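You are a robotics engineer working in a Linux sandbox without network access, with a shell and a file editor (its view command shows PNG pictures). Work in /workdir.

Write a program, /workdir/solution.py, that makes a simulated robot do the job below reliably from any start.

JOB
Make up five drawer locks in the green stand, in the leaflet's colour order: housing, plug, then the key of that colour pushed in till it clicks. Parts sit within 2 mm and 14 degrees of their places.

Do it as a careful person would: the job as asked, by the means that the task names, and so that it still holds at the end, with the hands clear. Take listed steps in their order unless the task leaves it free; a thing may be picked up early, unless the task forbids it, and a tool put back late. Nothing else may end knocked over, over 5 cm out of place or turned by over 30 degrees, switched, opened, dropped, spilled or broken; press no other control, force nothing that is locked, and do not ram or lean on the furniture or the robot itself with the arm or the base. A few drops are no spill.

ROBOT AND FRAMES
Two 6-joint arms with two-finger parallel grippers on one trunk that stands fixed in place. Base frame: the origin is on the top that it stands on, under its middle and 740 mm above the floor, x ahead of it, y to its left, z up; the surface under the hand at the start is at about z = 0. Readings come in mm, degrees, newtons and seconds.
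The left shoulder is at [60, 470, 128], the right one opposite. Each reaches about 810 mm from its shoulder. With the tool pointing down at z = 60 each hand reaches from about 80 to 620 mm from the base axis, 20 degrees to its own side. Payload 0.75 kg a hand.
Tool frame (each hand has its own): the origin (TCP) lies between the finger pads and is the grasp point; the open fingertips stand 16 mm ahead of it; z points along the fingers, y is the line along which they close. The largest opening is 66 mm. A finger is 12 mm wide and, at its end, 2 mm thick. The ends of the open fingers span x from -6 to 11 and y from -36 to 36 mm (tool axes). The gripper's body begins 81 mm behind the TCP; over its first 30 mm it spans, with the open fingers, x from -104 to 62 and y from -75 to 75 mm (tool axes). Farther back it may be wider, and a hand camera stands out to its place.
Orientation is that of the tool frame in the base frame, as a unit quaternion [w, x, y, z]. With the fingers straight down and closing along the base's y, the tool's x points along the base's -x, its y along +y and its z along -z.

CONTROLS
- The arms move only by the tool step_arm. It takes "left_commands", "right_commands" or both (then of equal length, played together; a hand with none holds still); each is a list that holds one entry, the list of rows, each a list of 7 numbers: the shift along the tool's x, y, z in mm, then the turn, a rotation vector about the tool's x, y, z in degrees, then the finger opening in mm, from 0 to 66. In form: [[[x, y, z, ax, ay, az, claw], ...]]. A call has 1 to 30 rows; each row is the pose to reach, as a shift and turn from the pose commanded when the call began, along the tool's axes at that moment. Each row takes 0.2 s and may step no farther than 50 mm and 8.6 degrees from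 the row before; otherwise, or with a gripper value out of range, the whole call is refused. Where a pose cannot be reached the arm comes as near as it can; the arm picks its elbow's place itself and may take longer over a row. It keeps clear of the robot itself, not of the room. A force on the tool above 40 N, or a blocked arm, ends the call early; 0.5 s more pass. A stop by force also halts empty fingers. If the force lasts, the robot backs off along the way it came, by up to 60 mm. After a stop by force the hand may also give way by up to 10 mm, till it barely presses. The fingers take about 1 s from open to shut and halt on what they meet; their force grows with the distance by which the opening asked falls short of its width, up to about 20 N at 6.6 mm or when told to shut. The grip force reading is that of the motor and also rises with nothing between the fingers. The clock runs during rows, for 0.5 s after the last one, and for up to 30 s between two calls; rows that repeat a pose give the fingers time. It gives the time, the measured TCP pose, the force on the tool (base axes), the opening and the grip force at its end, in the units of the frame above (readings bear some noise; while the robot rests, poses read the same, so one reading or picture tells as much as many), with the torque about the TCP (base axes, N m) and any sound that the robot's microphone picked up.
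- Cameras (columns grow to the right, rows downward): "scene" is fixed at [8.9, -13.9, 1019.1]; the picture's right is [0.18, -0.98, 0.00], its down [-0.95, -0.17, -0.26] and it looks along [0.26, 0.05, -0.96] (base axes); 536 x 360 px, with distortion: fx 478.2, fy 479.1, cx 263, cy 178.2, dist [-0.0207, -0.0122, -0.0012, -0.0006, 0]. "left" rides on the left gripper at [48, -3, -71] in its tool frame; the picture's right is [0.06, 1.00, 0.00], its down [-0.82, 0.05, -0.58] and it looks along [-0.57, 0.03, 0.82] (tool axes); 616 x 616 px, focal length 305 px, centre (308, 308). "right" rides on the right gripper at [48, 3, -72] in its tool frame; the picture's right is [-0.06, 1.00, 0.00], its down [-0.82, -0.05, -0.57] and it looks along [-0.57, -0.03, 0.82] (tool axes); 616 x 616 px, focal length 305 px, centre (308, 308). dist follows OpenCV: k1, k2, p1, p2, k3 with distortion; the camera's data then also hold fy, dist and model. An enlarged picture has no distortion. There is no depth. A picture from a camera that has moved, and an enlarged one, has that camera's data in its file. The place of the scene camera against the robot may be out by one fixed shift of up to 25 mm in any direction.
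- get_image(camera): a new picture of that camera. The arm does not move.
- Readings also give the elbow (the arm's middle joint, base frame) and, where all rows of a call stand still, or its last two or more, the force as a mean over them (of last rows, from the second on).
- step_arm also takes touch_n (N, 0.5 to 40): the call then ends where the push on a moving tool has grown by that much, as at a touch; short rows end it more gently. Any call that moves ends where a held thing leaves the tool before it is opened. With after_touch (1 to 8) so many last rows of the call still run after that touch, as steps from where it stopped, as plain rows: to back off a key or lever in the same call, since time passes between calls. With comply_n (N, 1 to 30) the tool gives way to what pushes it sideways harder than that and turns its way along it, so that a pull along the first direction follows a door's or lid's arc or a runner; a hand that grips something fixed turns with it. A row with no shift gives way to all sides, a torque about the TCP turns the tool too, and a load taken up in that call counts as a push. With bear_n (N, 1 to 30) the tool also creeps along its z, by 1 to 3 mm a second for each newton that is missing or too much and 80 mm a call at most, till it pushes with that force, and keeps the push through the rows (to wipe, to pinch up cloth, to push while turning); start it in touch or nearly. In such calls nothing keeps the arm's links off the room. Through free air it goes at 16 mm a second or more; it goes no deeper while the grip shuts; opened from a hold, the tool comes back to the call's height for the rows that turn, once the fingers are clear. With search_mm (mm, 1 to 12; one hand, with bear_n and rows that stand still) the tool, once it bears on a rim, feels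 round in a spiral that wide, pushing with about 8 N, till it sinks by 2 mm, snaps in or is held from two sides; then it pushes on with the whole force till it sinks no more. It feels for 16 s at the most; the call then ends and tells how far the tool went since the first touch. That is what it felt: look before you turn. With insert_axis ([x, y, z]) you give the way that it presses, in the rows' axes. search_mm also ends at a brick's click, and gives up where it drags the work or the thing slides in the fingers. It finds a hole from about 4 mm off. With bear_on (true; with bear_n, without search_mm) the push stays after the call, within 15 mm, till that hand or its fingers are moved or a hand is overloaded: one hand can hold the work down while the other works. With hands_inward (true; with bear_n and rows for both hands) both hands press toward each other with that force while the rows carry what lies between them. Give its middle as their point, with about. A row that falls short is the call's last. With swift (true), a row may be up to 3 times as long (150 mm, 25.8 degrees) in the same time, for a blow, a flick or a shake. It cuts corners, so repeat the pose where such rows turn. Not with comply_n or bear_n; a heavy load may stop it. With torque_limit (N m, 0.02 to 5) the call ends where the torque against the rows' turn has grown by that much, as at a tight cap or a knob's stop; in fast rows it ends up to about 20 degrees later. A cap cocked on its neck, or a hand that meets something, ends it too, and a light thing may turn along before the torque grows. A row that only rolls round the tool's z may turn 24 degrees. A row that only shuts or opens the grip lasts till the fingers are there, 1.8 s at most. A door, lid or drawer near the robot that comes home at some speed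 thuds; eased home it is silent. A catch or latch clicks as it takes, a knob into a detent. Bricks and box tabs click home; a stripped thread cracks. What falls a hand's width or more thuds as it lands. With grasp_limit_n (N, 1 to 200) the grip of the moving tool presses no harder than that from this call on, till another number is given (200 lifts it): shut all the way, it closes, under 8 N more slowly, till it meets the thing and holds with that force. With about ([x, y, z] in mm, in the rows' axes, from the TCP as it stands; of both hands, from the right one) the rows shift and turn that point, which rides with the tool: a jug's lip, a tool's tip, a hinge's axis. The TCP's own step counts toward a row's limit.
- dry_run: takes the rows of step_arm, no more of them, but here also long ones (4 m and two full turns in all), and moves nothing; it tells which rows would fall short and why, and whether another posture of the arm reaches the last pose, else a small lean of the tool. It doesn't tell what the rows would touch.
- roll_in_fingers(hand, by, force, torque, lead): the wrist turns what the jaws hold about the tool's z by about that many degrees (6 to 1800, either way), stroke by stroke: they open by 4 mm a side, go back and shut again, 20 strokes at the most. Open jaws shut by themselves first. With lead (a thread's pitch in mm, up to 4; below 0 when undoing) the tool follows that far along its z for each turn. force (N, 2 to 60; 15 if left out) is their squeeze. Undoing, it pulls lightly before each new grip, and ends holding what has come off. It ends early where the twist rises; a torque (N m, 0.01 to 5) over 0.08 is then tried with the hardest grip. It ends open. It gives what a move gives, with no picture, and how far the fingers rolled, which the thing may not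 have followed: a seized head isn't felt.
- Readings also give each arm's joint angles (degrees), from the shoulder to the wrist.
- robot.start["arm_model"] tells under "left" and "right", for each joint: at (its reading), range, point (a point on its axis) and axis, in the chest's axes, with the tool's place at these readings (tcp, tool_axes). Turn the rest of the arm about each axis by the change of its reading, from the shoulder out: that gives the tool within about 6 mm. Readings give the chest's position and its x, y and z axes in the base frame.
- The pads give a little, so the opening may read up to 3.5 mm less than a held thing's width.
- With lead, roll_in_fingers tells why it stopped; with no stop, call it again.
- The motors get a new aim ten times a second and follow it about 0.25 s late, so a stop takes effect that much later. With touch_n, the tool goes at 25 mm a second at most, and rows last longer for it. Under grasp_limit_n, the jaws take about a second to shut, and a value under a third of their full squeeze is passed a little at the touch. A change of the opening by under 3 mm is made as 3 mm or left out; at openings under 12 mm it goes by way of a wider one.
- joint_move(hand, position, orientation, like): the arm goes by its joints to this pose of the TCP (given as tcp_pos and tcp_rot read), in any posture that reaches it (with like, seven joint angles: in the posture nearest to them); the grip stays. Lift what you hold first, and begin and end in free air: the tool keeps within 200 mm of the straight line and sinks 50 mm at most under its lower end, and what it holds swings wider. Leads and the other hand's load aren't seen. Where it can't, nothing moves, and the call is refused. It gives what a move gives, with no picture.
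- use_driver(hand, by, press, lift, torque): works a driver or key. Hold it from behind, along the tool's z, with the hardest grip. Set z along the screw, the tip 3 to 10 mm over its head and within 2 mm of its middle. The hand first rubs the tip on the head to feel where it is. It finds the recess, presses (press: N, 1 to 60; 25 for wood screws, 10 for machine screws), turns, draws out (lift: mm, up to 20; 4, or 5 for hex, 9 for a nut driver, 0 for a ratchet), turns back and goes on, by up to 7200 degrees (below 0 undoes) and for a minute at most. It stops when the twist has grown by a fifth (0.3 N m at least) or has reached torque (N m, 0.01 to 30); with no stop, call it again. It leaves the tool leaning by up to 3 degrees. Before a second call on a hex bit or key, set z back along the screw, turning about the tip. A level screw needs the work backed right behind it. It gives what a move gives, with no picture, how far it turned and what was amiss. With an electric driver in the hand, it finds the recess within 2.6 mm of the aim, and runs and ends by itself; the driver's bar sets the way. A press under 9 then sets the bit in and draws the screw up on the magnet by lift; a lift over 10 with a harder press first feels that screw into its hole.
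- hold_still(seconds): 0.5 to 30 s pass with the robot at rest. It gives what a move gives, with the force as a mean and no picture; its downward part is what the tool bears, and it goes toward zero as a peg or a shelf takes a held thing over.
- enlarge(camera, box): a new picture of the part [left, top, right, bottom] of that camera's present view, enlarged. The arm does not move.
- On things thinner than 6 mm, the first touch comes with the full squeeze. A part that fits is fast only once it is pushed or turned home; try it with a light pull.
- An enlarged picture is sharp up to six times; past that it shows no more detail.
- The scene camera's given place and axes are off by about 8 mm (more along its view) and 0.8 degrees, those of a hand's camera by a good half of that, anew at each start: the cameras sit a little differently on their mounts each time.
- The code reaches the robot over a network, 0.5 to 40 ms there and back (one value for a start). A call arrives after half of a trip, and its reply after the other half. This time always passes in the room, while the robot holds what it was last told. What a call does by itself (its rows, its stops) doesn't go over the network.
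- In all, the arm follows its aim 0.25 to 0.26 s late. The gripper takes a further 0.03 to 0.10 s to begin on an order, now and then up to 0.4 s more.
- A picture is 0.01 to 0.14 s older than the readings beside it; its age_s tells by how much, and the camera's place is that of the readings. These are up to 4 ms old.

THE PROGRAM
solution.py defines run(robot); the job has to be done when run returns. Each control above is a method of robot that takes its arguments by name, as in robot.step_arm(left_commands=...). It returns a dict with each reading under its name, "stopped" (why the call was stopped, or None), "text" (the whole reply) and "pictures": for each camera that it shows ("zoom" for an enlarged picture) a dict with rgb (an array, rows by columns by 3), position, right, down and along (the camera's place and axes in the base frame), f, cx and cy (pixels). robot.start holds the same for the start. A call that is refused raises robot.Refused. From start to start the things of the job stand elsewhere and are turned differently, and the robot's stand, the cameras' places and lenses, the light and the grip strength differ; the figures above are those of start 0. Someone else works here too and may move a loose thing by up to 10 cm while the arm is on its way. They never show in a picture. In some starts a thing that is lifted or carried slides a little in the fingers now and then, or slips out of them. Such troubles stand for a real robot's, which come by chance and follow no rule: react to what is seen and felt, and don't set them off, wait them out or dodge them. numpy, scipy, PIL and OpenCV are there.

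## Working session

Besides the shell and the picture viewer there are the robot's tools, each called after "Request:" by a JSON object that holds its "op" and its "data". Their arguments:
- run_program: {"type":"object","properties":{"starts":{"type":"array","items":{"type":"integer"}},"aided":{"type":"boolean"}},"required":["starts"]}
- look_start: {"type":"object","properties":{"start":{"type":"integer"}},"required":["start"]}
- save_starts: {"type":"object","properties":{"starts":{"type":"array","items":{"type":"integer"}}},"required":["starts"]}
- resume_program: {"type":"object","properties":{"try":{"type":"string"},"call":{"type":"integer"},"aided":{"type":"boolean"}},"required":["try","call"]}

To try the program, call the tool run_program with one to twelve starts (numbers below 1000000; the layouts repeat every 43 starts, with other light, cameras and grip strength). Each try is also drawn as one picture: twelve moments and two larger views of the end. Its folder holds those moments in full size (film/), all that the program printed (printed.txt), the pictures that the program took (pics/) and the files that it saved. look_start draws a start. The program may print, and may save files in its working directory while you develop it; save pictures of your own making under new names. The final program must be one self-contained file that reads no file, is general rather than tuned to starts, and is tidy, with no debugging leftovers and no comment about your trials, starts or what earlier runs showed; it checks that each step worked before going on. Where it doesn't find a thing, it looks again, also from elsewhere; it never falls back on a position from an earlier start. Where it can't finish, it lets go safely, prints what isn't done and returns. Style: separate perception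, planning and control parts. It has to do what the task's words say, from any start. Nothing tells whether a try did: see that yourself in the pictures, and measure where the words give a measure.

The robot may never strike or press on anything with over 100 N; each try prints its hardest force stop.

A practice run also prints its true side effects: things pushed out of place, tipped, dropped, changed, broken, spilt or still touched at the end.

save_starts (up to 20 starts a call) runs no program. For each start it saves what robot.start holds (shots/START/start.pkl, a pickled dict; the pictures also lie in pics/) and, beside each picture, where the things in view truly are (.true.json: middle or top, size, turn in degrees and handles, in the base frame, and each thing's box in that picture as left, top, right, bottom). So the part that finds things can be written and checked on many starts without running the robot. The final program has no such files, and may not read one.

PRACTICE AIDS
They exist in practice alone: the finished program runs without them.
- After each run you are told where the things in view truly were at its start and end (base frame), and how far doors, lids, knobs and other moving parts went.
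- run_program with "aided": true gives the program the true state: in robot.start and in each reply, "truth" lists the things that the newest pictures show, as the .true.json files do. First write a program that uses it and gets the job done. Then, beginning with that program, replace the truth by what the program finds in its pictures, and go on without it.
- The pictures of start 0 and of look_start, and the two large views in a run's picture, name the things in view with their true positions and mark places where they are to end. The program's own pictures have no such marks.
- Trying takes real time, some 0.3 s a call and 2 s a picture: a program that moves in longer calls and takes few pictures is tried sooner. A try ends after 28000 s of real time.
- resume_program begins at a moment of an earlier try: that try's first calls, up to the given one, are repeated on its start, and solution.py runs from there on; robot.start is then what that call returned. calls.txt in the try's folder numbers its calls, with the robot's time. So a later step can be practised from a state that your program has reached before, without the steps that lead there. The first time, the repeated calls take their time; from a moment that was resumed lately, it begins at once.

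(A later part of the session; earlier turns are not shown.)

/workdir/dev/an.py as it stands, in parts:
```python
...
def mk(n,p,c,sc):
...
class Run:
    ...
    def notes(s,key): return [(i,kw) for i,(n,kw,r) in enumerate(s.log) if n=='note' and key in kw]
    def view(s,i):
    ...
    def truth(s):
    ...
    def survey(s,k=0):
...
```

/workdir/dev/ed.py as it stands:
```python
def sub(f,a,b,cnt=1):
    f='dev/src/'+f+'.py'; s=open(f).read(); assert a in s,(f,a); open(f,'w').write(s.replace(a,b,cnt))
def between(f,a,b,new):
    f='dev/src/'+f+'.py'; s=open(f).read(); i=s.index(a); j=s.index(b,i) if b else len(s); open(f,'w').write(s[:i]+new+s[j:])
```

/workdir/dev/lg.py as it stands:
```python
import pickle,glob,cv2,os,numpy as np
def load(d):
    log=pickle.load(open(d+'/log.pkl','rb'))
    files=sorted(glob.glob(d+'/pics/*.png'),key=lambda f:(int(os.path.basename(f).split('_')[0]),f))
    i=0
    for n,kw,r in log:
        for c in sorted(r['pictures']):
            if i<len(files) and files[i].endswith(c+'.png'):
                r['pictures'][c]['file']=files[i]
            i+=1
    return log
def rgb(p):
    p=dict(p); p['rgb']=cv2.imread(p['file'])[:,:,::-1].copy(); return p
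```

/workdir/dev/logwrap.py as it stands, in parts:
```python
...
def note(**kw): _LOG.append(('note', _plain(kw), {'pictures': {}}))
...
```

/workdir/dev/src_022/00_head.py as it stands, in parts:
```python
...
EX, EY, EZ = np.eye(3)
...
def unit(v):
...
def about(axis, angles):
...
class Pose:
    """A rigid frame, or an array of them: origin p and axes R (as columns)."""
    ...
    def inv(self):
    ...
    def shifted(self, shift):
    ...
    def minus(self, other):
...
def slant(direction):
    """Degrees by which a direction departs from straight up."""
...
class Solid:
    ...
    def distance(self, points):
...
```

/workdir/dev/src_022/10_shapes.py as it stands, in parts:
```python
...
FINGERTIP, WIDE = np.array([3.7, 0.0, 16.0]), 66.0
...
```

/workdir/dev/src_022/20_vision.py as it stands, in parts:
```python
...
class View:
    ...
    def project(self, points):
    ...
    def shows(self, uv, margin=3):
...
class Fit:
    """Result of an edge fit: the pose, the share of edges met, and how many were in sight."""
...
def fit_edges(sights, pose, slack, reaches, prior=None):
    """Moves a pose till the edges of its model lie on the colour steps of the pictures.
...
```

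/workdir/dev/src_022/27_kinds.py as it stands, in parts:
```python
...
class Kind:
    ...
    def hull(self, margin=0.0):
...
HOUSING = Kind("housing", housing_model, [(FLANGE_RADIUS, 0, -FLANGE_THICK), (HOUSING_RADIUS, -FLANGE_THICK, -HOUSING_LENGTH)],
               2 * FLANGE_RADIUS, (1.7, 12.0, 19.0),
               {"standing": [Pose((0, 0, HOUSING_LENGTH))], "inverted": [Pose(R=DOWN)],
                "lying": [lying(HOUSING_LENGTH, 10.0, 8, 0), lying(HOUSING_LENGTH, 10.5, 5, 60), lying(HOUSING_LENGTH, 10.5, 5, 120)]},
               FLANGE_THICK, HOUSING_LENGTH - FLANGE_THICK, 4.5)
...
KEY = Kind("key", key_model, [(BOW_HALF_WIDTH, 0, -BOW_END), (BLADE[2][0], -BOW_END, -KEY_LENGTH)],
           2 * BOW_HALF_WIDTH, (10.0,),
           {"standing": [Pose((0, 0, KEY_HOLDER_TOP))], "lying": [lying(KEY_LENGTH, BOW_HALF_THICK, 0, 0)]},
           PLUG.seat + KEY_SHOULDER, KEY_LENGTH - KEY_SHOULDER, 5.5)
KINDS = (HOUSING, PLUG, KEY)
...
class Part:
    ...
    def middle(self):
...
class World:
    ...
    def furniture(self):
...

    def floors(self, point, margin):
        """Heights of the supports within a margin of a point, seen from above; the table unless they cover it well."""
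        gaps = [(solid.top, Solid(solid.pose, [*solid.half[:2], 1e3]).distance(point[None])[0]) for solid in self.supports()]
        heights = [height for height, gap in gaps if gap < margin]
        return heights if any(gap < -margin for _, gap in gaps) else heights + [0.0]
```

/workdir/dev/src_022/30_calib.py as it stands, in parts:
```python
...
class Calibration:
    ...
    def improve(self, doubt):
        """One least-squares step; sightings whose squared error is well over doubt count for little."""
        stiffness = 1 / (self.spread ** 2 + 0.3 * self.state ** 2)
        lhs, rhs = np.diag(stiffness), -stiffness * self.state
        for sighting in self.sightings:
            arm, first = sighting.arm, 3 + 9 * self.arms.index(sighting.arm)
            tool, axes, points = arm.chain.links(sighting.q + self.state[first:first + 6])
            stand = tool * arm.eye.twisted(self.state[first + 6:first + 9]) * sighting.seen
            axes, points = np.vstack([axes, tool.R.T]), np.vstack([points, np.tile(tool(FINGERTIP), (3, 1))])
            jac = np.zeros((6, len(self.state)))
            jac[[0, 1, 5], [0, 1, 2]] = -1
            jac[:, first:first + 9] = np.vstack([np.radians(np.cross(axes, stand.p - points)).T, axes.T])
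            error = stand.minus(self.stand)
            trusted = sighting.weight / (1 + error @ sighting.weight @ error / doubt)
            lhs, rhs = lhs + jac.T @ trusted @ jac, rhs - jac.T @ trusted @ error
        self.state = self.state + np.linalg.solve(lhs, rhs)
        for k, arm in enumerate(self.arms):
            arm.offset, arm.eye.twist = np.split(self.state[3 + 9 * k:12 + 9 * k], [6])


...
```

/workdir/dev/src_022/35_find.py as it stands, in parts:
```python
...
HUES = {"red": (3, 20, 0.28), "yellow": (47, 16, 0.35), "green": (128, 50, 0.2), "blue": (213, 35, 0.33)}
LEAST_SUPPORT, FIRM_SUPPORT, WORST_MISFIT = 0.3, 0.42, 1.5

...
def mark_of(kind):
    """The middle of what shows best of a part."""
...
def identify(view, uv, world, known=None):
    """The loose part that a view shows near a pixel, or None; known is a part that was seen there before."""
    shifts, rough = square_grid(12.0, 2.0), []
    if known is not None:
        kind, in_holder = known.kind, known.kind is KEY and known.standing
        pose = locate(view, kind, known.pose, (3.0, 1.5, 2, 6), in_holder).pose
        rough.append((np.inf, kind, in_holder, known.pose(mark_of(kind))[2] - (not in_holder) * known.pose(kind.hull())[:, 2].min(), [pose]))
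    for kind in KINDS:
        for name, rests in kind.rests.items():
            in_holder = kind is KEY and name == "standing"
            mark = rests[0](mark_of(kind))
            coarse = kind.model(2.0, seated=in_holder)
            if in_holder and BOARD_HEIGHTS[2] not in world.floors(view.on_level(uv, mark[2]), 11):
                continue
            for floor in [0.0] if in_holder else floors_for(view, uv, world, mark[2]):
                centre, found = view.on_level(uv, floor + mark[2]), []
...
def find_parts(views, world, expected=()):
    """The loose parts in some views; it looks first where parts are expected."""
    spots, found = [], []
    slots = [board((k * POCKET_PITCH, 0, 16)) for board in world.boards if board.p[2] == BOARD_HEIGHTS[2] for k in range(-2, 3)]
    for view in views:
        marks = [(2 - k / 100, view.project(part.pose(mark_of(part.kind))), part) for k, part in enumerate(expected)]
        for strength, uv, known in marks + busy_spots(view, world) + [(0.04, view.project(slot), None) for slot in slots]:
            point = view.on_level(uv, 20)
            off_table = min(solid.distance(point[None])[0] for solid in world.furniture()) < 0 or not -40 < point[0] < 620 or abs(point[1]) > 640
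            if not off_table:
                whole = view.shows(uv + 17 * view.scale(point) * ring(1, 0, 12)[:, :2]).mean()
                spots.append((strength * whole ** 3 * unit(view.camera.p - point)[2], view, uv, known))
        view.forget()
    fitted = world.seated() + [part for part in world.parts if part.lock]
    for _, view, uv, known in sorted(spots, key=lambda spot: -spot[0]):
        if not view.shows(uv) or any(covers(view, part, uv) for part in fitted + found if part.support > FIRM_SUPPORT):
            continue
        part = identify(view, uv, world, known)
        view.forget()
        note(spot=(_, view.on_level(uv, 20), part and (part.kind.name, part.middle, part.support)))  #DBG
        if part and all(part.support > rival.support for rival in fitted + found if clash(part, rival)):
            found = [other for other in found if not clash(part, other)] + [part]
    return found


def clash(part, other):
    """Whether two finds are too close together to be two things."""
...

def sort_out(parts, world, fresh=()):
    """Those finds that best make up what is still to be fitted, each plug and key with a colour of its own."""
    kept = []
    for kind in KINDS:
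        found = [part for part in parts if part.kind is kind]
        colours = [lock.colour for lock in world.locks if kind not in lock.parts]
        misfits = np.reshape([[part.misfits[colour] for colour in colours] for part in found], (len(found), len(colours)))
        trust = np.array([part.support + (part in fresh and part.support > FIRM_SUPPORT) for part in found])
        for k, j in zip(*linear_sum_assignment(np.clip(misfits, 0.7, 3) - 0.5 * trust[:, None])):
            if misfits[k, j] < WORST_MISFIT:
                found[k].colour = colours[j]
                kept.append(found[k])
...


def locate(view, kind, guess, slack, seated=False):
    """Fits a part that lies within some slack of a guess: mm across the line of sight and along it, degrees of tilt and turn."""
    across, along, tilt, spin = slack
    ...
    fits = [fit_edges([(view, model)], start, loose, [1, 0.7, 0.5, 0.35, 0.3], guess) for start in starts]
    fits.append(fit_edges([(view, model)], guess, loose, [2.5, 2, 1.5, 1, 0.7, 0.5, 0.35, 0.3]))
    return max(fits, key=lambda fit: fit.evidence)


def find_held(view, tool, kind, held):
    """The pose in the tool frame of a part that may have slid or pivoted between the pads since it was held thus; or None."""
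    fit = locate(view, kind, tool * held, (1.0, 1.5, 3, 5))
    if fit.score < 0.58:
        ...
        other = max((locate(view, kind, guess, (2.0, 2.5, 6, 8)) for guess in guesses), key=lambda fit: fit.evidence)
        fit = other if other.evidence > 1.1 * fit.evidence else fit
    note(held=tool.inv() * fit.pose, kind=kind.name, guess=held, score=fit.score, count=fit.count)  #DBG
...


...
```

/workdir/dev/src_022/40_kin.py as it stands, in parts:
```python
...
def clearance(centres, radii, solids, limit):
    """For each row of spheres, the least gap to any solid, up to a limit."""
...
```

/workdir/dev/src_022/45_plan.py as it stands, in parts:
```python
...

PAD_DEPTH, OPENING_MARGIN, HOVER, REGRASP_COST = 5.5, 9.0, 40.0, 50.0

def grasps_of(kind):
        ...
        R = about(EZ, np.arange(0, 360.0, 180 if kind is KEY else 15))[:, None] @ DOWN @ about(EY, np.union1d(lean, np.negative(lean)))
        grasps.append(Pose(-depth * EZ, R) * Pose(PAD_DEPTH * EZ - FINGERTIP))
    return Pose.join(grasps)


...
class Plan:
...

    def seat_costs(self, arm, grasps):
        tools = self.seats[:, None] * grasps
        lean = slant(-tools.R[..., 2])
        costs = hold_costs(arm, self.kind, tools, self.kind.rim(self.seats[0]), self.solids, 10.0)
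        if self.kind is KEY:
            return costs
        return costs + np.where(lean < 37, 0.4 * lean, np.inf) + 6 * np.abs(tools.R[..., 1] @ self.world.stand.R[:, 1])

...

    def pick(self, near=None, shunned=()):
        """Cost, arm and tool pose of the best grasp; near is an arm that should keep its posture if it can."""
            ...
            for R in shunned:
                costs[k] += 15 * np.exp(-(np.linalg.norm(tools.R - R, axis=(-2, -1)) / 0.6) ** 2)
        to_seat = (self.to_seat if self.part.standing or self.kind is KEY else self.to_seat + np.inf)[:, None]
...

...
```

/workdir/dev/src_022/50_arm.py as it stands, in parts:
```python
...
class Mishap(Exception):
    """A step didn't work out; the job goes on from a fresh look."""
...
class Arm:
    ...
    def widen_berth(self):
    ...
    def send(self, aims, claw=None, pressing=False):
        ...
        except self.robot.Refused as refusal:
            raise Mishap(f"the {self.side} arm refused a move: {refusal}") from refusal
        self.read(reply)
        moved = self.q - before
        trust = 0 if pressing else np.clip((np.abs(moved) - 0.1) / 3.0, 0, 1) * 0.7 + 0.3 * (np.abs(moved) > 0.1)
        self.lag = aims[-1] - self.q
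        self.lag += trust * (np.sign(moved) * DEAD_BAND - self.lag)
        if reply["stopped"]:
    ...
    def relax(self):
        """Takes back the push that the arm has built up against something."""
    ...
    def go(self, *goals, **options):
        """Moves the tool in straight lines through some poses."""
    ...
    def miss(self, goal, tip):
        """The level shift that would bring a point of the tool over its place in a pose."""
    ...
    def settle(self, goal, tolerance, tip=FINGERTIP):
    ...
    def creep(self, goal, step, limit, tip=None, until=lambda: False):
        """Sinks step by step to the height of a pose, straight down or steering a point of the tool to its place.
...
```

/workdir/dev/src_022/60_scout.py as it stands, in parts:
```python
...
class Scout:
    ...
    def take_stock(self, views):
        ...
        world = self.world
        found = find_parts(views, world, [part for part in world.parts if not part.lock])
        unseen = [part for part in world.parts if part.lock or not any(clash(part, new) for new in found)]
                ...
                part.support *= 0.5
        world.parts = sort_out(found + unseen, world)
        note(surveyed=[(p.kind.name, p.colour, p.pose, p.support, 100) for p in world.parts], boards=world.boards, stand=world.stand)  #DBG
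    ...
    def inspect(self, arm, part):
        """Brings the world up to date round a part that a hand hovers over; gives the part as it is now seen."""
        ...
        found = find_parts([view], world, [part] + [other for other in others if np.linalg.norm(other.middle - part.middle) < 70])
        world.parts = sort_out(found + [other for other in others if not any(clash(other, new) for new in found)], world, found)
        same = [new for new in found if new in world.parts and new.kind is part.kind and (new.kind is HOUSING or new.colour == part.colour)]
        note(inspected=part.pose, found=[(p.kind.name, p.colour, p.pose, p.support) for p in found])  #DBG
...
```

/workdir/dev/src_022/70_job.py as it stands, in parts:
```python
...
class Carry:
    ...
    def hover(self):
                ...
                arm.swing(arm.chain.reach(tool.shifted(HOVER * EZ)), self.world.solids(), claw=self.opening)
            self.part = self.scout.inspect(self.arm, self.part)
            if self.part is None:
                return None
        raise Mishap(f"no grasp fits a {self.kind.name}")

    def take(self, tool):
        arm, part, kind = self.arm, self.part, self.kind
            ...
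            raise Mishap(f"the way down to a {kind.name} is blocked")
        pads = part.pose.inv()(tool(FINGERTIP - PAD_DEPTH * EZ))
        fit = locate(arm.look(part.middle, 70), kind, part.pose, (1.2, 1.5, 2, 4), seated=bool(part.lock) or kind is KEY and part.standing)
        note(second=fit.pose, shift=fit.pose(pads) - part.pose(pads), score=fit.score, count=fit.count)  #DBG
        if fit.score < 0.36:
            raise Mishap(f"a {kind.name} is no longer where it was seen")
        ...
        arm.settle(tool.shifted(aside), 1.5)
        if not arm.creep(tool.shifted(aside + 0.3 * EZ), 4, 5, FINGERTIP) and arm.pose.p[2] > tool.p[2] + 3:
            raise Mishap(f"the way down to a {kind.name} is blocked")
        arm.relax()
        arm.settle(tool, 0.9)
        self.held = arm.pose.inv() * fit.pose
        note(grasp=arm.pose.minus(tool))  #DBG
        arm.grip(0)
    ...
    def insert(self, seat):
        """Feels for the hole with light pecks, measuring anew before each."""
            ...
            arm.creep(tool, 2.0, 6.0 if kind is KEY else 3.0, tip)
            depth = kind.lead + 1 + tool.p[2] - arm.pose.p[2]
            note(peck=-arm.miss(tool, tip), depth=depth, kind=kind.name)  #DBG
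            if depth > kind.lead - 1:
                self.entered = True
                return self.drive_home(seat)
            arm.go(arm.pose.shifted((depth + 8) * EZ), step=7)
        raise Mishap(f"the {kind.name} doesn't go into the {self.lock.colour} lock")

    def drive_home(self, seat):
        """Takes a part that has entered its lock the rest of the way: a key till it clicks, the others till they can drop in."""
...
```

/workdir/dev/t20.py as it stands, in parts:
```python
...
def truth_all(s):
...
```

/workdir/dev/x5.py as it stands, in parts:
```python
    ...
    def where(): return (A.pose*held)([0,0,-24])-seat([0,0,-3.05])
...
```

```bash
cd /workdir; export OMP_NUM_THREADS=1 OPENBLAS_NUM_THREADS=1; python3 - <<'E'
import sys; sys.path.insert(0,'dev')
from an import *
pads=FINGERTIP-PAD_DEPTH*EZ; print(pads)
D={}
for rn in ['021_start1','021_start4','022_start6','022_start31','022_start17','022_start30']:
    R=Run(rn)
    for i,kw in R.notes('held'):
        H=kw['held']; y=H(EZ*H.inv()(pads)[2])[1]; D.setdefault(kw['kind'],[]).append((abs(y),rn,i,kw['score'],np.degrees(np.arcsin(H.R[1,2]))))
for k,v in D.items(): print(k,len(v),np.percentile([a[0] for a in v],[50,90,97]).round(2),[(round(a,1),b,c,round(d,2)) for a,b,c,d,e in sorted(v)[-4:]],'roll',np.percentile([abs(a[4]) for a in v],[50,90,97,100]).round(1))
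from t20 import truth_all
m=[]
for s in range(43):
    for t in truth_all(s):
        if any(w in t['name'] for w in ('housing','capped')) or t['name'].endswith(' key'):
            c=t['centre']; m.append((round(np.hypot(c[0]-60,abs(c[1])-470)),s,t['name']))
print(sorted(m)[:8])
E
```

```text
[ 3.7  0.  10.5]
housing 105 [0.07 0.09 0.12] [(np.float64(0.1), '022_start30', 325, 0.69), (np.float64(0.1), '022_start30', 519, 0.54), (np.float64(0.1), '021_start4', 286, 0.65), (np.float64(0.2), '022_start6', 674, 0.62)] roll [0.5 1.5 2.2 5.3]
plug 93 [0.08 0.15 0.26] [(np.float64(0.3), '022_start17', 1313, 0.55), (np.float64(0.3), '022_start17', 1318, 0.63), (np.float64(0.4), '022_start17', 1488, 0.68), (np.float64(0.5), '022_start17', 1493, 0.72)] roll [0.8 2.4 3.9 4.4]
key 86 [0.13 0.32 0.56] [(np.float64(0.5), '022_start6', 1672, 0.69), (np.float64(0.6), '022_start6', 1677, 0.73), (np.float64(0.6), '022_start6', 1667, 0.73), (np.float64(3.6), '022_start17', 1741, 0.74)] roll [0.4 1.7 2.9 3. ]
[(128, 4, 'green-capped plug'), (129, 5, 'drawer lock housing'), (133, 30, 'red-capped plug'), (134, 31, 'green-capped plug'), (138, 6, 'white-capped plug'), (142, 4, 'white-capped plug'), (146, 1, 'drawer lock housing'), (147, 17, 'yellow-capped plug')]
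```

```bash
cd /workdir; export OMP_NUM_THREADS=1 OPENBLAS_NUM_THREADS=1; grep -n "PAD_DEPTH" dev/src/*.py | cut -c1-140; cat dev/src/10_shapes.py | tail -35; python3 - <<'E'
import sys; sys.path.insert(0,'dev')
from ed import *
# --- perception
sub('35_find','''        pose = locate(view, kind, known.pose, (3.0, 1.5, 2, 6), in_holder).pose
        rough.append((np.inf, kind, in_holder, known.pose(mark_of(kind))[2] - (not in_holder) * known.pose(kind.hull())[:, 2].min(), [pose]))
''','''        fit = locate(view, kind, known.pose, (3.0, 1.5, 2, 6), in_holder)
        candidates = [(known.pose, fit.pose)]
        if fit.score < 0.55 and not known.standing:
            propped = locate(view, kind, known.pose, (3.0, 4.0, 10, 12))
            candidates += [(propped.pose, propped.pose)] * (propped.evidence > 1.3 * fit.evidence)
        for resting, pose in candidates:
            rough.append((np.inf, kind, in_holder, resting(mark_of(kind))[2] - (not in_holder) * resting(kind.hull())[:, 2].min(), [pose]))
''')
sub('35_find','''            off_table = min(solid.distance(point[None])[0] for solid in world.furniture()) < 0 or not -40 < point[0] < 620 or abs(point[1]) > 640
            if not off_table:
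''','''            if world.has_room(point):
''')
sub('35_find','''        if part and all(part.support > rival.support''','''        if part and world.has_room(part.middle) and all(part.support > rival.support''')
sub('27_kinds','''    def floors(self, point, margin):''','''    def has_room(self, point):
        """Whether a loose part may lie at a point."""
        low = np.array([[*point[:2], 10.0]])
        return -40 < point[0] < 620 and abs(point[1]) < 640 and min(solid.distance(low)[0] for solid in self.furniture()) > 4

    def floors(self, point, margin):''')
between('35_find','def sort_out','def locate','''def merged(found, known):
    """The new finds that count and the known parts that they leave; a weak find doesn't oust a better one."""
    found = [new for new in found if not any(clash(new, old) and new.support < min(old.support, FIRM_SUPPORT) for old in known)]
    return found, [old for old in known if old.lock or not any(clash(old, new) for new in found)]


def sort_out(parts, world, fresh=()):
    """Those finds that best make up what is still to be fitted, each plug and key with a colour of its own."""
    kept = []
    for kind in KINDS:
        found = [part for part in parts if part.kind is kind]
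        colours = [lock.colour for lock in world.locks if kind not in lock.parts]
        misfits = np.reshape([[part.misfits[colour] for colour in colours] for part in found], (len(found), len(colours)))
        worst = np.array([min(WORST_MISFIT, min(part.misfits.values()) + 0.5) for part in found])
        trust = np.array([part.support + (part in fresh and part.support > FIRM_SUPPORT) for part in found])
        gains = np.where(misfits < worst[:, None], 2 + trust[:, None] - np.maximum(misfits, 0.8), 0)
        for k, j in zip(*linear_sum_assignment(-gains)):
            if gains[k, j] > 0:
                found[k].colour = colours[j]
                kept.append(found[k])
    return kept + [part for part in parts if part.kind is HOUSING and part.support > FIRM_SUPPORT and part not in kept]


''')
sub('35_find','''def locate(view, kind, guess, slack, seated=False):''','''def locate(view, kind, guess, slack, seated=False, possible=lambda pose: True):''')
sub('35_find','''    fits.append(fit_edges([(view, model)], guess, loose, [2.5, 2, 1.5, 1, 0.7, 0.5, 0.35, 0.3]))
    return max(fits, key=lambda fit: fit.evidence)''','''    fits += [fit_edges([(view, model)], guess, loose, reaches) for reaches in ([2.5, 2, 1.5, 1, 0.7, 0.5, 0.35, 0.3], [0.7, 0.5, 0.35, 0.3])]
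    return max((fit for fit in fits if possible(fit.pose)), key=lambda fit: fit.evidence, default=Fit(guess))''')
between('35_find','    fit = locate(view, kind, tool * held, (1.0','        fit = other if','''    def centred(pose):
        return abs(tool.inv()(pose(EZ * pose.inv()(tool(PADS))[2]))[1]) < 1.3

    fit = locate(view, kind, tool * held, (1.0, 1.5, 3, 5), possible=centred)
    if fit.score < 0.58:
        guesses = [tool * Pose(PADS, about(EY, lean)) * held.shifted(-PADS) for lean in range(-45, 46, 15)]
        other = max((locate(view, kind, guess, (2.0, 2.5, 6, 8), possible=centred) for guess in guesses), key=lambda fit: fit.evidence)
''')
sub('45_plan','PAD_DEPTH, OPENING_MARGIN, HOVER, REGRASP_COST = 5.5, 9.0, 40.0, 50.0','OPENING_MARGIN, HOVER, REGRASP_COST = 9.0, 40.0, 50.0')
sub('45_plan','Pose(PAD_DEPTH * EZ - FINGERTIP)','Pose(-PADS)')
sub('70_job','tool(FINGERTIP - PAD_DEPTH * EZ)','tool(PADS)')
# --- planning
sub('45_plan','''        if self.kind is KEY:
            return costs
''','''        costs += 45 * np.exp(-(slant(unit(grasps(arm.eye.pose.p) - grasps(PADS))) / 14) ** 2)
        if self.kind is KEY:
            return costs
''')
sub('45_plan','''    def seat_costs(self, arm, grasps):
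''','''    def seat_costs(self, arm, grasps):
        """Costs of each grasp at the seat; one is dear if the camera would look along the part and not see its tip."""
''')
sub('45_plan','''    def pick(self, near=None''','''    def hidden_share(self, arm, tools):
        """How much of the part other things hide from a hand's camera, hovering over each of these poses."""
        marks = self.part.pose(np.outer([0] if self.part.standing else [0, 0.5, 1], self.kind.tip))[:, None]
        eyes, steps = tools.shifted(HOVER * EZ)(arm.eye.pose.p).reshape(-1, 1, 1, 3), np.arange(12.0, 70, 8)
        rays = marks + steps[:, None] * unit(eyes - marks)
        gaps = clearance(rays.reshape(-1, len(steps), 3), np.full(len(steps), 3.0), self.solids, 1.0)
        return (gaps < 0).reshape(*tools.p.shape[:-1], -1).mean(-1)

    def pick(self, near=None''')
sub('45_plan','''        for k, arm in enumerate(self.arms):
            if arm is near:''','''        for k, arm in enumerate(self.arms):
            costs[k] += 75 * self.hidden_share(arm, tools)
            if arm is near:''')
sub('45_plan','costs[k] += 15 * np.exp(','costs[k] += 25 * np.exp(')
# --- arm
sub('50_arm','''        self.lag = aims[-1] - self.q
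        self.lag += trust''','''        if "short by" not in reply["text"]:
            self.lag = aims[-1] - self.q
        self.lag += trust''')
sub('50_arm','''> 20:
            raise Mishap''','''> 20:
            self.widen_berth()
            raise Mishap''')
# --- scout
between('60_scout','        found = find_parts(views, world, [part for','        world.parts = sort_out(found + unseen','''        found, unseen = merged(find_parts(views, world, [part for part in world.parts if not part.lock]), world.parts)
        for part in unseen:
            if not part.lock and any(view.shows(view.project(part.middle), 50) for view in views):
                part.support = min(part.support, DOUBTFUL_SUPPORT)
''')
sub('35_find','LEAST_SUPPORT, FIRM_SUPPORT, WORST_MISFIT = 0.3, 0.42, 1.5','LEAST_SUPPORT, DOUBTFUL_SUPPORT, FIRM_SUPPORT, WORST_MISFIT = 0.3, 0.37, 0.42, 1.5')
sub('60_scout','''        world.parts = sort_out(found + [other for other in others if not any(clash(other, new) for new in found)], world, found)
''','''        found, others = merged(found, others)
        world.parts = sort_out(found + others, world, found)
''')
# --- job
sub('70_job','''            self.part = self.scout.inspect(self.arm, self.part)
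''','''            try:
                self.part = self.scout.inspect(self.arm, self.part)
            except Mishap:
                self.shunned.append(self.arm.pose.R)
                raise
''')
sub('70_job','if fit.score < 0.36:','if fit.score < 0.3:')
sub('70_job','''        if not arm.creep(tool.shifted(aside + 0.3 * EZ), 4, 5, FINGERTIP) and arm.pose.p[2] > tool.p[2] + 3:
            raise Mishap(f"the way down to a {kind.name} is blocked")
        arm.relax()
        arm.settle(tool, 0.9)
''','''        arm.creep(tool.shifted(aside + 0.3 * EZ), 4, 5, FINGERTIP)
        arm.relax()
        if arm.pose.p[2] > tool.p[2] + 3.5:
            raise Mishap(f"the way down to a {kind.name} is blocked")
        arm.settle(tool, 0.9)
''')
between('70_job','            depth = kind.lead + 1 + tool','        raise Mishap(f"the {kind.name} doesn','''            depth = kind.lead + 1 + tool.p[2] - arm.pose.p[2]
            note(peck=-arm.miss(tool, tip), depth=depth, kind=kind.name)  #DBG
            self.entered = depth > kind.lead - 1 and (kind is not KEY or arm.creep(tool.shifted(-7 * EZ), 6.0, 12))
            if self.entered:
                return self.drive_home(seat)
            arm.go(arm.pose.shifted((tool.p[2] + kind.lead + 9 - arm.pose.p[2]) * EZ), step=7)
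''')
E
```

```text
dev/src/35_find.py:243:        pads = Pose(FINGERTIP - PAD_DEPTH * EZ)
dev/src/45_plan.py:5:PAD_DEPTH, OPENING_MARGIN, HOVER, REGRASP_COST = 5.5, 9.0, 40.0, 50.0
dev/src/45_plan.py:14:        grasps.append(Pose(-depth * EZ, R) * Pose(PAD_DEPTH * EZ - FINGERTIP))
dev/src/70_job.py:63:        pads = part.pose.inv()(tool(FINGERTIP - PAD_DEPTH * EZ))
FLANGE_RADIUS, FLANGE_THICK, FLANGE_CHAMFER = 11.38, 3.05, 0.83
HOUSING_RADIUS, HOUSING_FLAT, HOUSING_LENGTH = 9.65, 8.42, 24.0
BORE_RADIUS, NOTCH_HALF_WIDTH, NOTCH_END = 6.4, 3.62, 8.0
CAP_RADIUS, CAP_THICK, CAP_ROUNDING = 7.39, 3.55, 1.5
PLUG_RADIUS, PLUG_BODY_END, PLUG_LENGTH, TANG, SLOT_HALF_THICK = 6.11, 28.3, 33.0, (1.7, 2.5), 0.7
KEYWAY_MOUTH, KEYWAY, KEYWAY_CHAMFER = (2.28, 4.78), (1.15, 3.71), 1.4
WAFER_Z, WAFER_HALF_WIDTH, WAFER_END, WAFER_HALF_THICK = -7.43 - 3.54 * np.arange(6), 3.13, 7.46, 0.6
BOW_HALF_WIDTH, BOW_HALF_THICK, BOW_ROUNDING, BOW_CORNER = 12.0, 2.95, 1.0, 4.5
BOW_SIDE_END, BOW_NECK, BOW_END, KEY_SHOULDER, KEY_LENGTH = 17.8, 7.9, 22.6, 26.8, 56.0
RING_SLOT = (4.15, 3.0, 6.0)
BLADE_HALF_THICK = 0.9
BLADE = [(5.22, -BOW_END), (5.22, -KEY_SHOULDER), (3.53, -KEY_SHOULDER), (3.53, -34.3), (2.3, -40.9), (3.48, -44.4), (2.28, -52.1)]

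# A finger's corners as x, distance outward from its pad, z in the tool frame.
FINGER_CORNERS = np.array([(8.6, 0, 16), (8.6, 1.7, 16), (-1.2, 0, 15.4), (-1.2, 1.7, 15.4), (11.3, 9.7, 0), (-6.8, 9.7, 0),
                           (28, 4, -42), (28, 27, -42), (-25, 6, -48), (-25, 27, -48)])
FINGERTIP, WIDE = np.array([3.7, 0.0, 16.0]), 66.0
FINGER_ROOT = np.array([(x, y, z) for x, z in ((29, -44), (27, -58), (-25, -48), (18, -70), (-18, -70)) for y in (5, 28)])


def finger_points(corners, width, side):
    return (corners + [0, width / 2, 0]) * [1, side, 1]



def hand_spheres(opening):
    """Spheres that fill the gripper and the wrist, as rows of centre in the tool frame and radius."""
    z = np.array([-70, -57, -45, -35, -26, -18, -11, -5, 0, 4, 8, 12, 16.0])
    back, front, inner, outer = (np.interp(z, [-70, -45, 0, 16], side) for side in
                                 ([-18, -25, -6.8, -1.2], [18, 28, 11.3, 8.6], [5, 4, 0, 0], [28, 27, 9.7, 1.7]))
    fingers = [np.c_[x, side * (y + opening / 2), z, 0.08 * (16 - z)]
               for x in (back, (back + front) / 2, front) for y in (inner, outer) for side in (1, -1)]
    rail = [(x, y, -86, 22) for x in (-14, 14) for y in np.linspace(-64, 64, 7)]
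    body = [(54, 0, -79, 21), (38, 0, -98, 24), (-88, 0, -113, 33), (-58, 0, -113, 33), (0, 0, -125, 46), (0, 0, -165, 46), (0, 0, -200, 50)]
    return np.vstack([*fingers, rail, body])
```

```bash
cd /workdir; export OMP_NUM_THREADS=1 OPENBLAS_NUM_THREADS=1; python3 - <<'E'
import sys; sys.path.insert(0,'dev')
from ed import *
sub('10_shapes','FINGERTIP, WIDE = np.array([3.7, 0.0, 16.0]), 66.0','FINGERTIP, PADS, WIDE = np.array([3.7, 0.0, 16.0]), np.array([3.7, 0.0, 10.5]), 66.0')
E
cat dev/build.py; head -12 dev/tools.py; python3 dev/build.py; cat > dev/t40.py <<'E'
from an import *
import time
R=Run('022_start17'); W,V,F=R.survey()
for i in (1846,1918,1985,2059):
    while 'inspected' not in R.log[i][1]: i+=1
    v=R.view(i); kn=mk('key',R.log[i][1]['inspected'],'blue',.5); t=time.time()
    p=identify(v,v.project(kn.pose(mark_of(KEY))),W,kn); print(i,p and (p.kind.name,p.middle.round(1),slant(p.pose.R[:,2]).round(),p.pose.R[2].round(2),round(p.support,2)),time.time()-t)
v=R.view(1741); kw=R.log[1741][1]; print(find_held(v,v.tool,KEY,kw['guess']).minus(kw['guess']))
print([t for t in R.truth() if t['name']=='blue key'])
E
python3 dev/t40.py; (python3 dev/t20.py "range(0,22)" > /tmp/a.txt &  python3 dev/t20.py "range(22,43)" > /tmp/b.txt; wait); cat /tmp/a.txt /tmp/b.txt
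```

```text
import sys,glob,re
final='--final' in sys.argv
extra=[a for a in sys.argv[1:] if a.endswith('.py')]
src=''.join(open(f).read() for f in sorted(glob.glob('dev/src/*.py')))
for f in extra: src+='\n'+open(f).read()
if final: src=''.join(l for l in src.splitlines(True) if not l.rstrip().endswith('#DBG'))
else: src+=open('dev/logwrap.py').read()
src=re.sub(r'\n{4,}','\n\n\n',src)
open('solution.py','w').write(src.rstrip()+'\n')
compile(src,'solution.py','exec')
import sys,glob,json,os; sys.path.insert(0,'/workdir/dev')
import lg
from mont import mont
for _f in sorted(glob.glob('/workdir/dev/src/*.py')): exec(compile(open(_f).read(),_f,'exec'))
from scipy.optimize import least_squares
NOTES=[]
def note(**kw): NOTES.append(kw)
np.set_printoptions(suppress=True,precision=2,linewidth=170)
def vw(p): return View(lg.rgb(p))
def ldv(f):
    p=json.load(open(f[:-4]+'.json')); p['file']=f; return vw(p)
def draw(view,edges,im=None,col=(0,255,255),sc=1,gain=1.0):
1846 ('key', array([202.7, -34.5,  54.4]), np.float64(108.0), array([-0.95, -0.08, -0.31]), np.float64(0.63)) 2.2483129501342773
1918 ('key', array([202.8, -33.7,  55.7]), np.float64(109.0), array([-0.94, -0.15, -0.32]), np.float64(0.66)) 1.9115698337554932
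1985 ('key', array([202.8, -34.2,  54.7]), np.float64(110.0), array([-0.93, -0.1 , -0.35]), np.float64(0.73)) 2.002153158187866
2059 ('key', array([202.6, -33.5,  55.6]), np.float64(109.0), array([-0.94, -0.11, -0.32]), np.float64(0.7)) 1.8990247249603271
[ 0.02  0.06 -0.07 -0.02  0.03 -0.09]
[{'name': 'blue key', 'centre': [59.0, -316.0, 31.0], 'size': [6.0, 25.0, 56.0], 'yaw': -123.0, 'tilt': 0, 'foot_top_z': [3.0, 59.0]}, {'name': 'blue key', 'centre': [58.0, -314.0, 57.0], 'size': [6.0, 25.0, 56.0], 'yaw': -124.0, 'tilt': 1, 'foot_top_z': [29.0, 86.0]}, {'name': 'blue key', 'centre': [59.0, -314.0, 80.0], 'size': [6.0, 25.0, 56.0], 'yaw': -124.0, 'tilt': 0, 'foot_top_z': [52.0, 108.0]}, {'name': 'blue key', 'centre': [211.0, -26.0, 94.0], 'size': [6.0, 25.0, 56.0], 'yaw': -90.0, 'tilt': 1, 'foot_top_z': [66.0, 122.0]}, {'name': 'blue key', 'centre': [217.0, -31.0, 82.0], 'size': [6.0, 25.0, 56.0], 'yaw': -90.0, 'tilt': 1, 'foot_top_z': [53.0, 110.0]}, {'name': 'blue key', 'centre': [211.0, -32.0, 85.0], 'size': [6.0, 25.0, 56.0], 'yaw': -91.0, 'tilt': 9, 'foot_top_z': [57.0, 114.0]}, {'name': 'blue key', 'centre': [212.0, -33.0, 82.0], 'size': [6.0, 25.0, 56.0], 'yaw': -91.0, 'tilt': 9, 'foot_top_z': [54.0, 111.0]}, {'name': 'blue key', 'centre': [212.0, -34.0, 75.0], 'size': [6.0, 25.0, 56.0], 'yaw': -91.0, 'tilt': 9, 'foot_top_z': [46.0, 103.0]}, {'name': 'blue key', 'centre': [208.0, -27.0, 72.0], 'size': [6.0, 25.0, 56.0], 'yaw': -90.0, 'tilt': 30, 'foot_top_z': [44.0, 99.0]}, {'name': 'blue key', 'centre': [207.0, -29.0, 66.0], 'size': [6.0, 25.0, 56.0], 'yaw': -89.0, 'tilt': 39, 'foot_top_z': [40.0, 91.0]}, {'name': 'blue key', 'centre': [210.0, -37.0, 57.0], 'size': [6.0, 25.0, 56.0], 'yaw': -85.0, 'tilt': 63, 'foot_top_z': [41.0, 73.0]}, {'name': 'blue key',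 'centre': [209.0, -33.0, 55.0], 'size': [6.0, 25.0, 56.0], 'yaw': 133.0, 'tilt': 105, 'foot_top_z': [43.0, 67.0]}, {'name': 'blue key', 'centre': [209.0, -32.0, 100.0], 'size': [6.0, 25.0, 56.0], 'yaw': 128.0, 'tilt': 105, 'foot_top_z': [89.0, 112.0]}, {'name': 'blue key', 'centre': [385.0, 201.0, 37.0], 'size': [6.0, 25.0, 56.0], 'yaw': -150.0, 'tilt': 89, 'foot_top_z': [33.0, 41.0]}, {'name': 'blue key', 'centre': [383.0, 203.0, 7.0], 'size': [6.0, 25.0, 56.0], 'yaw': -78.0, 'tilt': 87, 'foot_top_z': [3.0, 12.0]}, {'name': 'blue key', 'centre': [383.0, 202.0, 3.0], 'size': [6.0, 25.0, 56.0], 'yaw': -160.0, 'tilt': 90, 'foot_top_z': [0.0, 6.0]}, {'name': 'blue key', 'centre': [383.0, 195.0, 3.0], 'size': [6.0, 25.0, 56.0], 'yaw': -161.0, 'tilt': 89, 'foot_top_z': [0.0, 7.0]}, {'name': 'blue key', 'centre': [381.0, 196.0, 28.0], 'size': [6.0, 25.0, 56.0], 'yaw': -157.0, 'tilt': 89, 'foot_top_z': [24.0, 32.0]}, {'name': 'blue key', 'centre': [381.0, 196.0, 50.0], 'size': [6.0, 25.0, 56.0], 'yaw': -157.0, 'tilt': 89, 'foot_top_z': [46.0, 54.0]}, {'name': 'blue key', 'centre': [238.0, -7.0, 101.0], 'size': [6.0, 25.0, 56.0], 'yaw': 75.0, 'tilt': 11, 'foot_top_z': [71.0, 131.0]}, {'name': 'blue key', 'centre': [214.0, -28.0, 93.0], 'size': [6.0, 25.0, 56.0], 'yaw': 89.0, 'tilt': 1, 'foot_top_z': [65.0, 121.0]}, {'name': 'blue key', 'centre': [216.0, -32.0, 86.0], 'size': [6.0, 25.0, 56.0], 'yaw': 90.0, 'tilt': 1, 'foot_top_z': [58.0, 114.0]}, {'name': 'blue key', 'centre': [215.0, -31.0, 74.0], 'size': [6.0, 25.0, 56.0], 'yaw': 90.0, 'tilt': 2, 'foot_top_z': [46.0, 103.0]}, {'name': 'blue key', 'centre': [215.0, -31.0, 66.0], 'size': [6.0, 25.0, 56.0], 'yaw': 90.0, 'tilt': 2, 'foot_top_z': [38.0, 94.0]}, {'name': 'blue key', 'centre': [216.0, -32.0, 57.0], 'size': [6.0, 25.0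, 56.0], 'yaw': 90.0, 'tilt': 5, 'foot_top_z': [28.0, 85.0]}, {'name': 'blue key', 'centre': [216.0, -32.0, 51.0], 'size': [6.0, 25.0, 56.0], 'yaw': 90.0, 'tilt': 5, 'foot_top_z': [22.0, 79.0]}]
0  l0 l0 l20 r0 r0 | l0 r0 r0 r0 l0(89)>r0 | r0 r0 r0 r0 r0 | 3s
1  l0 l0(81) l0 l0 l10 | l0 l0 l0 l0 l10 | r20 r10 r0 r0 r0 | 4s
2  l0 l0 r0 r0 r10 | l0 l0 l20 r10 _l38(132)>r0 | r0 r0 r0 r0 r0 | 5s
3  l0 l0 l0 l0 r10 | l0 l0 l0 l10 l0 | r56(136) ? r28 r20 r10 | 3s
4  l0 l0 l0 l0 r0 | l10(81) r0 _l23(355)>_r38>r0 r0 r0 | r0 r0 r0 r0 r0 | 7s
5  l0 l20(102)>l0 l0 l0 _l40(116)>r0 | l0 l0 r10 r0 r0 | r0 r0 r0 r0 r0 | 5s
6  l0 _l40(119)>l0 l0 l0 r0 | l0 l0 _l47(167)>r0 l0 l10 | r20 r10 r0 r0 r0 | 7s
7  l0 _l42(141)>l0 l0 l0 l20 | l0 l0 l0 r0 l20 | r28 r10 r0 r0 r0 | 6s
8  l0 l0 l20 r0 r20 | l0 _l15(253)>_r38>r0 r0 r0 l35(87) | r0 r0 r0 r0 r0 | 11s
9  l0 l0 l0 r0 r0 | r0 l0 r0 r0 l28(76) | r0 r0 r0 r0 r0 | 4s
10  l0 l0 l0 l0 l0 | l0 l0 l0 l10(103) l0 | l35 r28 r10 r0 r0 | 4s
11  l0 l0 l0 l20 r0 | l0 l0 l0 l10 r0 | r10 r0 r0 r0 r0 | 4s
12  l0 l0 l20 r0 r0 | l0 l0 l20 r10 l0(90)>r0 | r0 r0 r0 r0 r0 | 6s
13  l0 l0 l0 r10 r0 | l0 l0 l0 l10 l20 | r10 ? ? r0 ? | 7s
14  l0 l0 l20 r0 ? | l0 r0 l20 l28 l0(89)>r0 | r0 r0 r0 r0 r0 | 7s
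15  l10(78) l0 r0 l20 r0 | l0 l0 l10 r0 l28(75) | r0 r0 r0 r0 r0 | 6s
16  l0 l0 l0 l0 l20(78) | l0 l0 l0 l0 l0 | r42 r28 r10 r0 r0 | 4s
17  l0 _l47(142)>l0 r0 r10 r28(81) | l0 l0 l10 r0 _l47(204)>r0 | r0 r20 r0 r0 r0 | 14s
18  l0 l0 r0 r10 r0 | l0 l0 l20 r0 r0 | r0 r0 r0 r0 r0 | 6s
19  l0 l0 l20 l28 _l42(229)>_l40>r0 | l0 l0 r20 r10 r0 | r0 r0 r0 r0 r0 | 13s
20  l0 l0 l0 r0 r0 | l0 l0 l0 l0 l0 | r28 r20 r10 r0 r0 | 1s
21  l0 l0 r10 r0 r0 | l0 l0 l10 r0 l0(90)>r0 | r0 ? r0 r0 r0 | 6s
22  l0 l0 l0 l0 l0 | l10 l0 l0 l0 l28(115) | r35 r20 r10 r0 r0 | 3s
23  _l48(187)>l0 r0 r20 r0 r0 | l0 l0 l20 l28 l0(89)>r0 | r0 r0 r0 r0 r0 | 8s
24  _l29(160)>r0 l0 r0 r0 r0 | r0 l0 r20 r10 l0(97)>r0 | r0 r0 r0 r0 r0 | 6s
25  l0 l0 r10 r28(78) r0 | l0 l10 l20 l28 _l3(214)>_r45>r0 | r0 r0 r0 r0 r0 | 10s
26  l0 _l42(165)>r0 r0 r0 r0 | l0 l0 r10 r20 l0(89)>r0 | r10 r20 r28 r0 r20 | 7s
27  l10 l0 l0 r0 r0 | l0 l0 l0 l10 r20 | r10 r0 r0 r0 r0 | 5s
28  l0 l0 l20 l28 l0(90)>r0 | l0 l0 r10 r0 l0(89)>r0 | r0 r0 r0 r0 r0 | 5s
29  l0 l0 r10 r0 r28 | r0 l0 r10 l28 r10 | r0 r0 r0 r0 r0 | 4s
30  l0 l0 l0 l10 r0 | l0 _l37(435)>_r45>r0 l0 l10 r20 | r10 r0 r0 r0 r0 | 13s
31  l0 l10 l0 l0 l10 | _l37(286)>_l45>l0 l0 _l38(131)>r0 l0 l10 | r20 r20 r0 r0 r0 | 16s
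32  l0 l0 r0 r0 r0 | l0 l0 l10 r0 r10 | r0 ? r0 r0 ? | 3s
33  l0 l0 l0 r20 l28 | l0 l0 l10 r0 r10 | r10 r0 r0 r0 r0 | 5s
34  l20 l0 l0 r0 r0 | l0 l0 l0 _l34(158)>r0 r0 | r10 r0 r0 r0 r0 | 7s
35  l0 l0 l0 l10 r0 | l0 l0 r0 l10 l20 | r10 r0 r0 r0 r0 | 4s
36  l0 l0 l0 r0 r0 | l0 l0 l0 l10 r0 | r10 r0 r0 r0 r0 | 3s
37  l0 l0 _l17(242)>_l40>r0 r0 l10 | l0 l0 r0 l0 l10 | r20 r10 r0 r0 r0 | 13s
38  l0 l0 l0 l0 l0 | l0 l0 l0 l0 l0 | l28 r20 r10 r0 r0 | 1s
39  l0 l0 l10 l20 r0 | l0 l0 r10 r0 l0(89)>r0 | r28 r20 r0 r0 r0 | 4s
40  l0 l0 l20 r20 r0 | l0 l10 l20 l28 r0 | r0 r0 r0 r0 r0 | 7s
41  l0 l0 l0 r10 r0 | l0 l0 l0 l10 r0 | r10 ? r0 r0 r0 | 4s
42  l0 l0 l0 r0 r20(79) | l0 l0 ? l10 r10 | r10 r28 r0 r0 r0 | 6s
```

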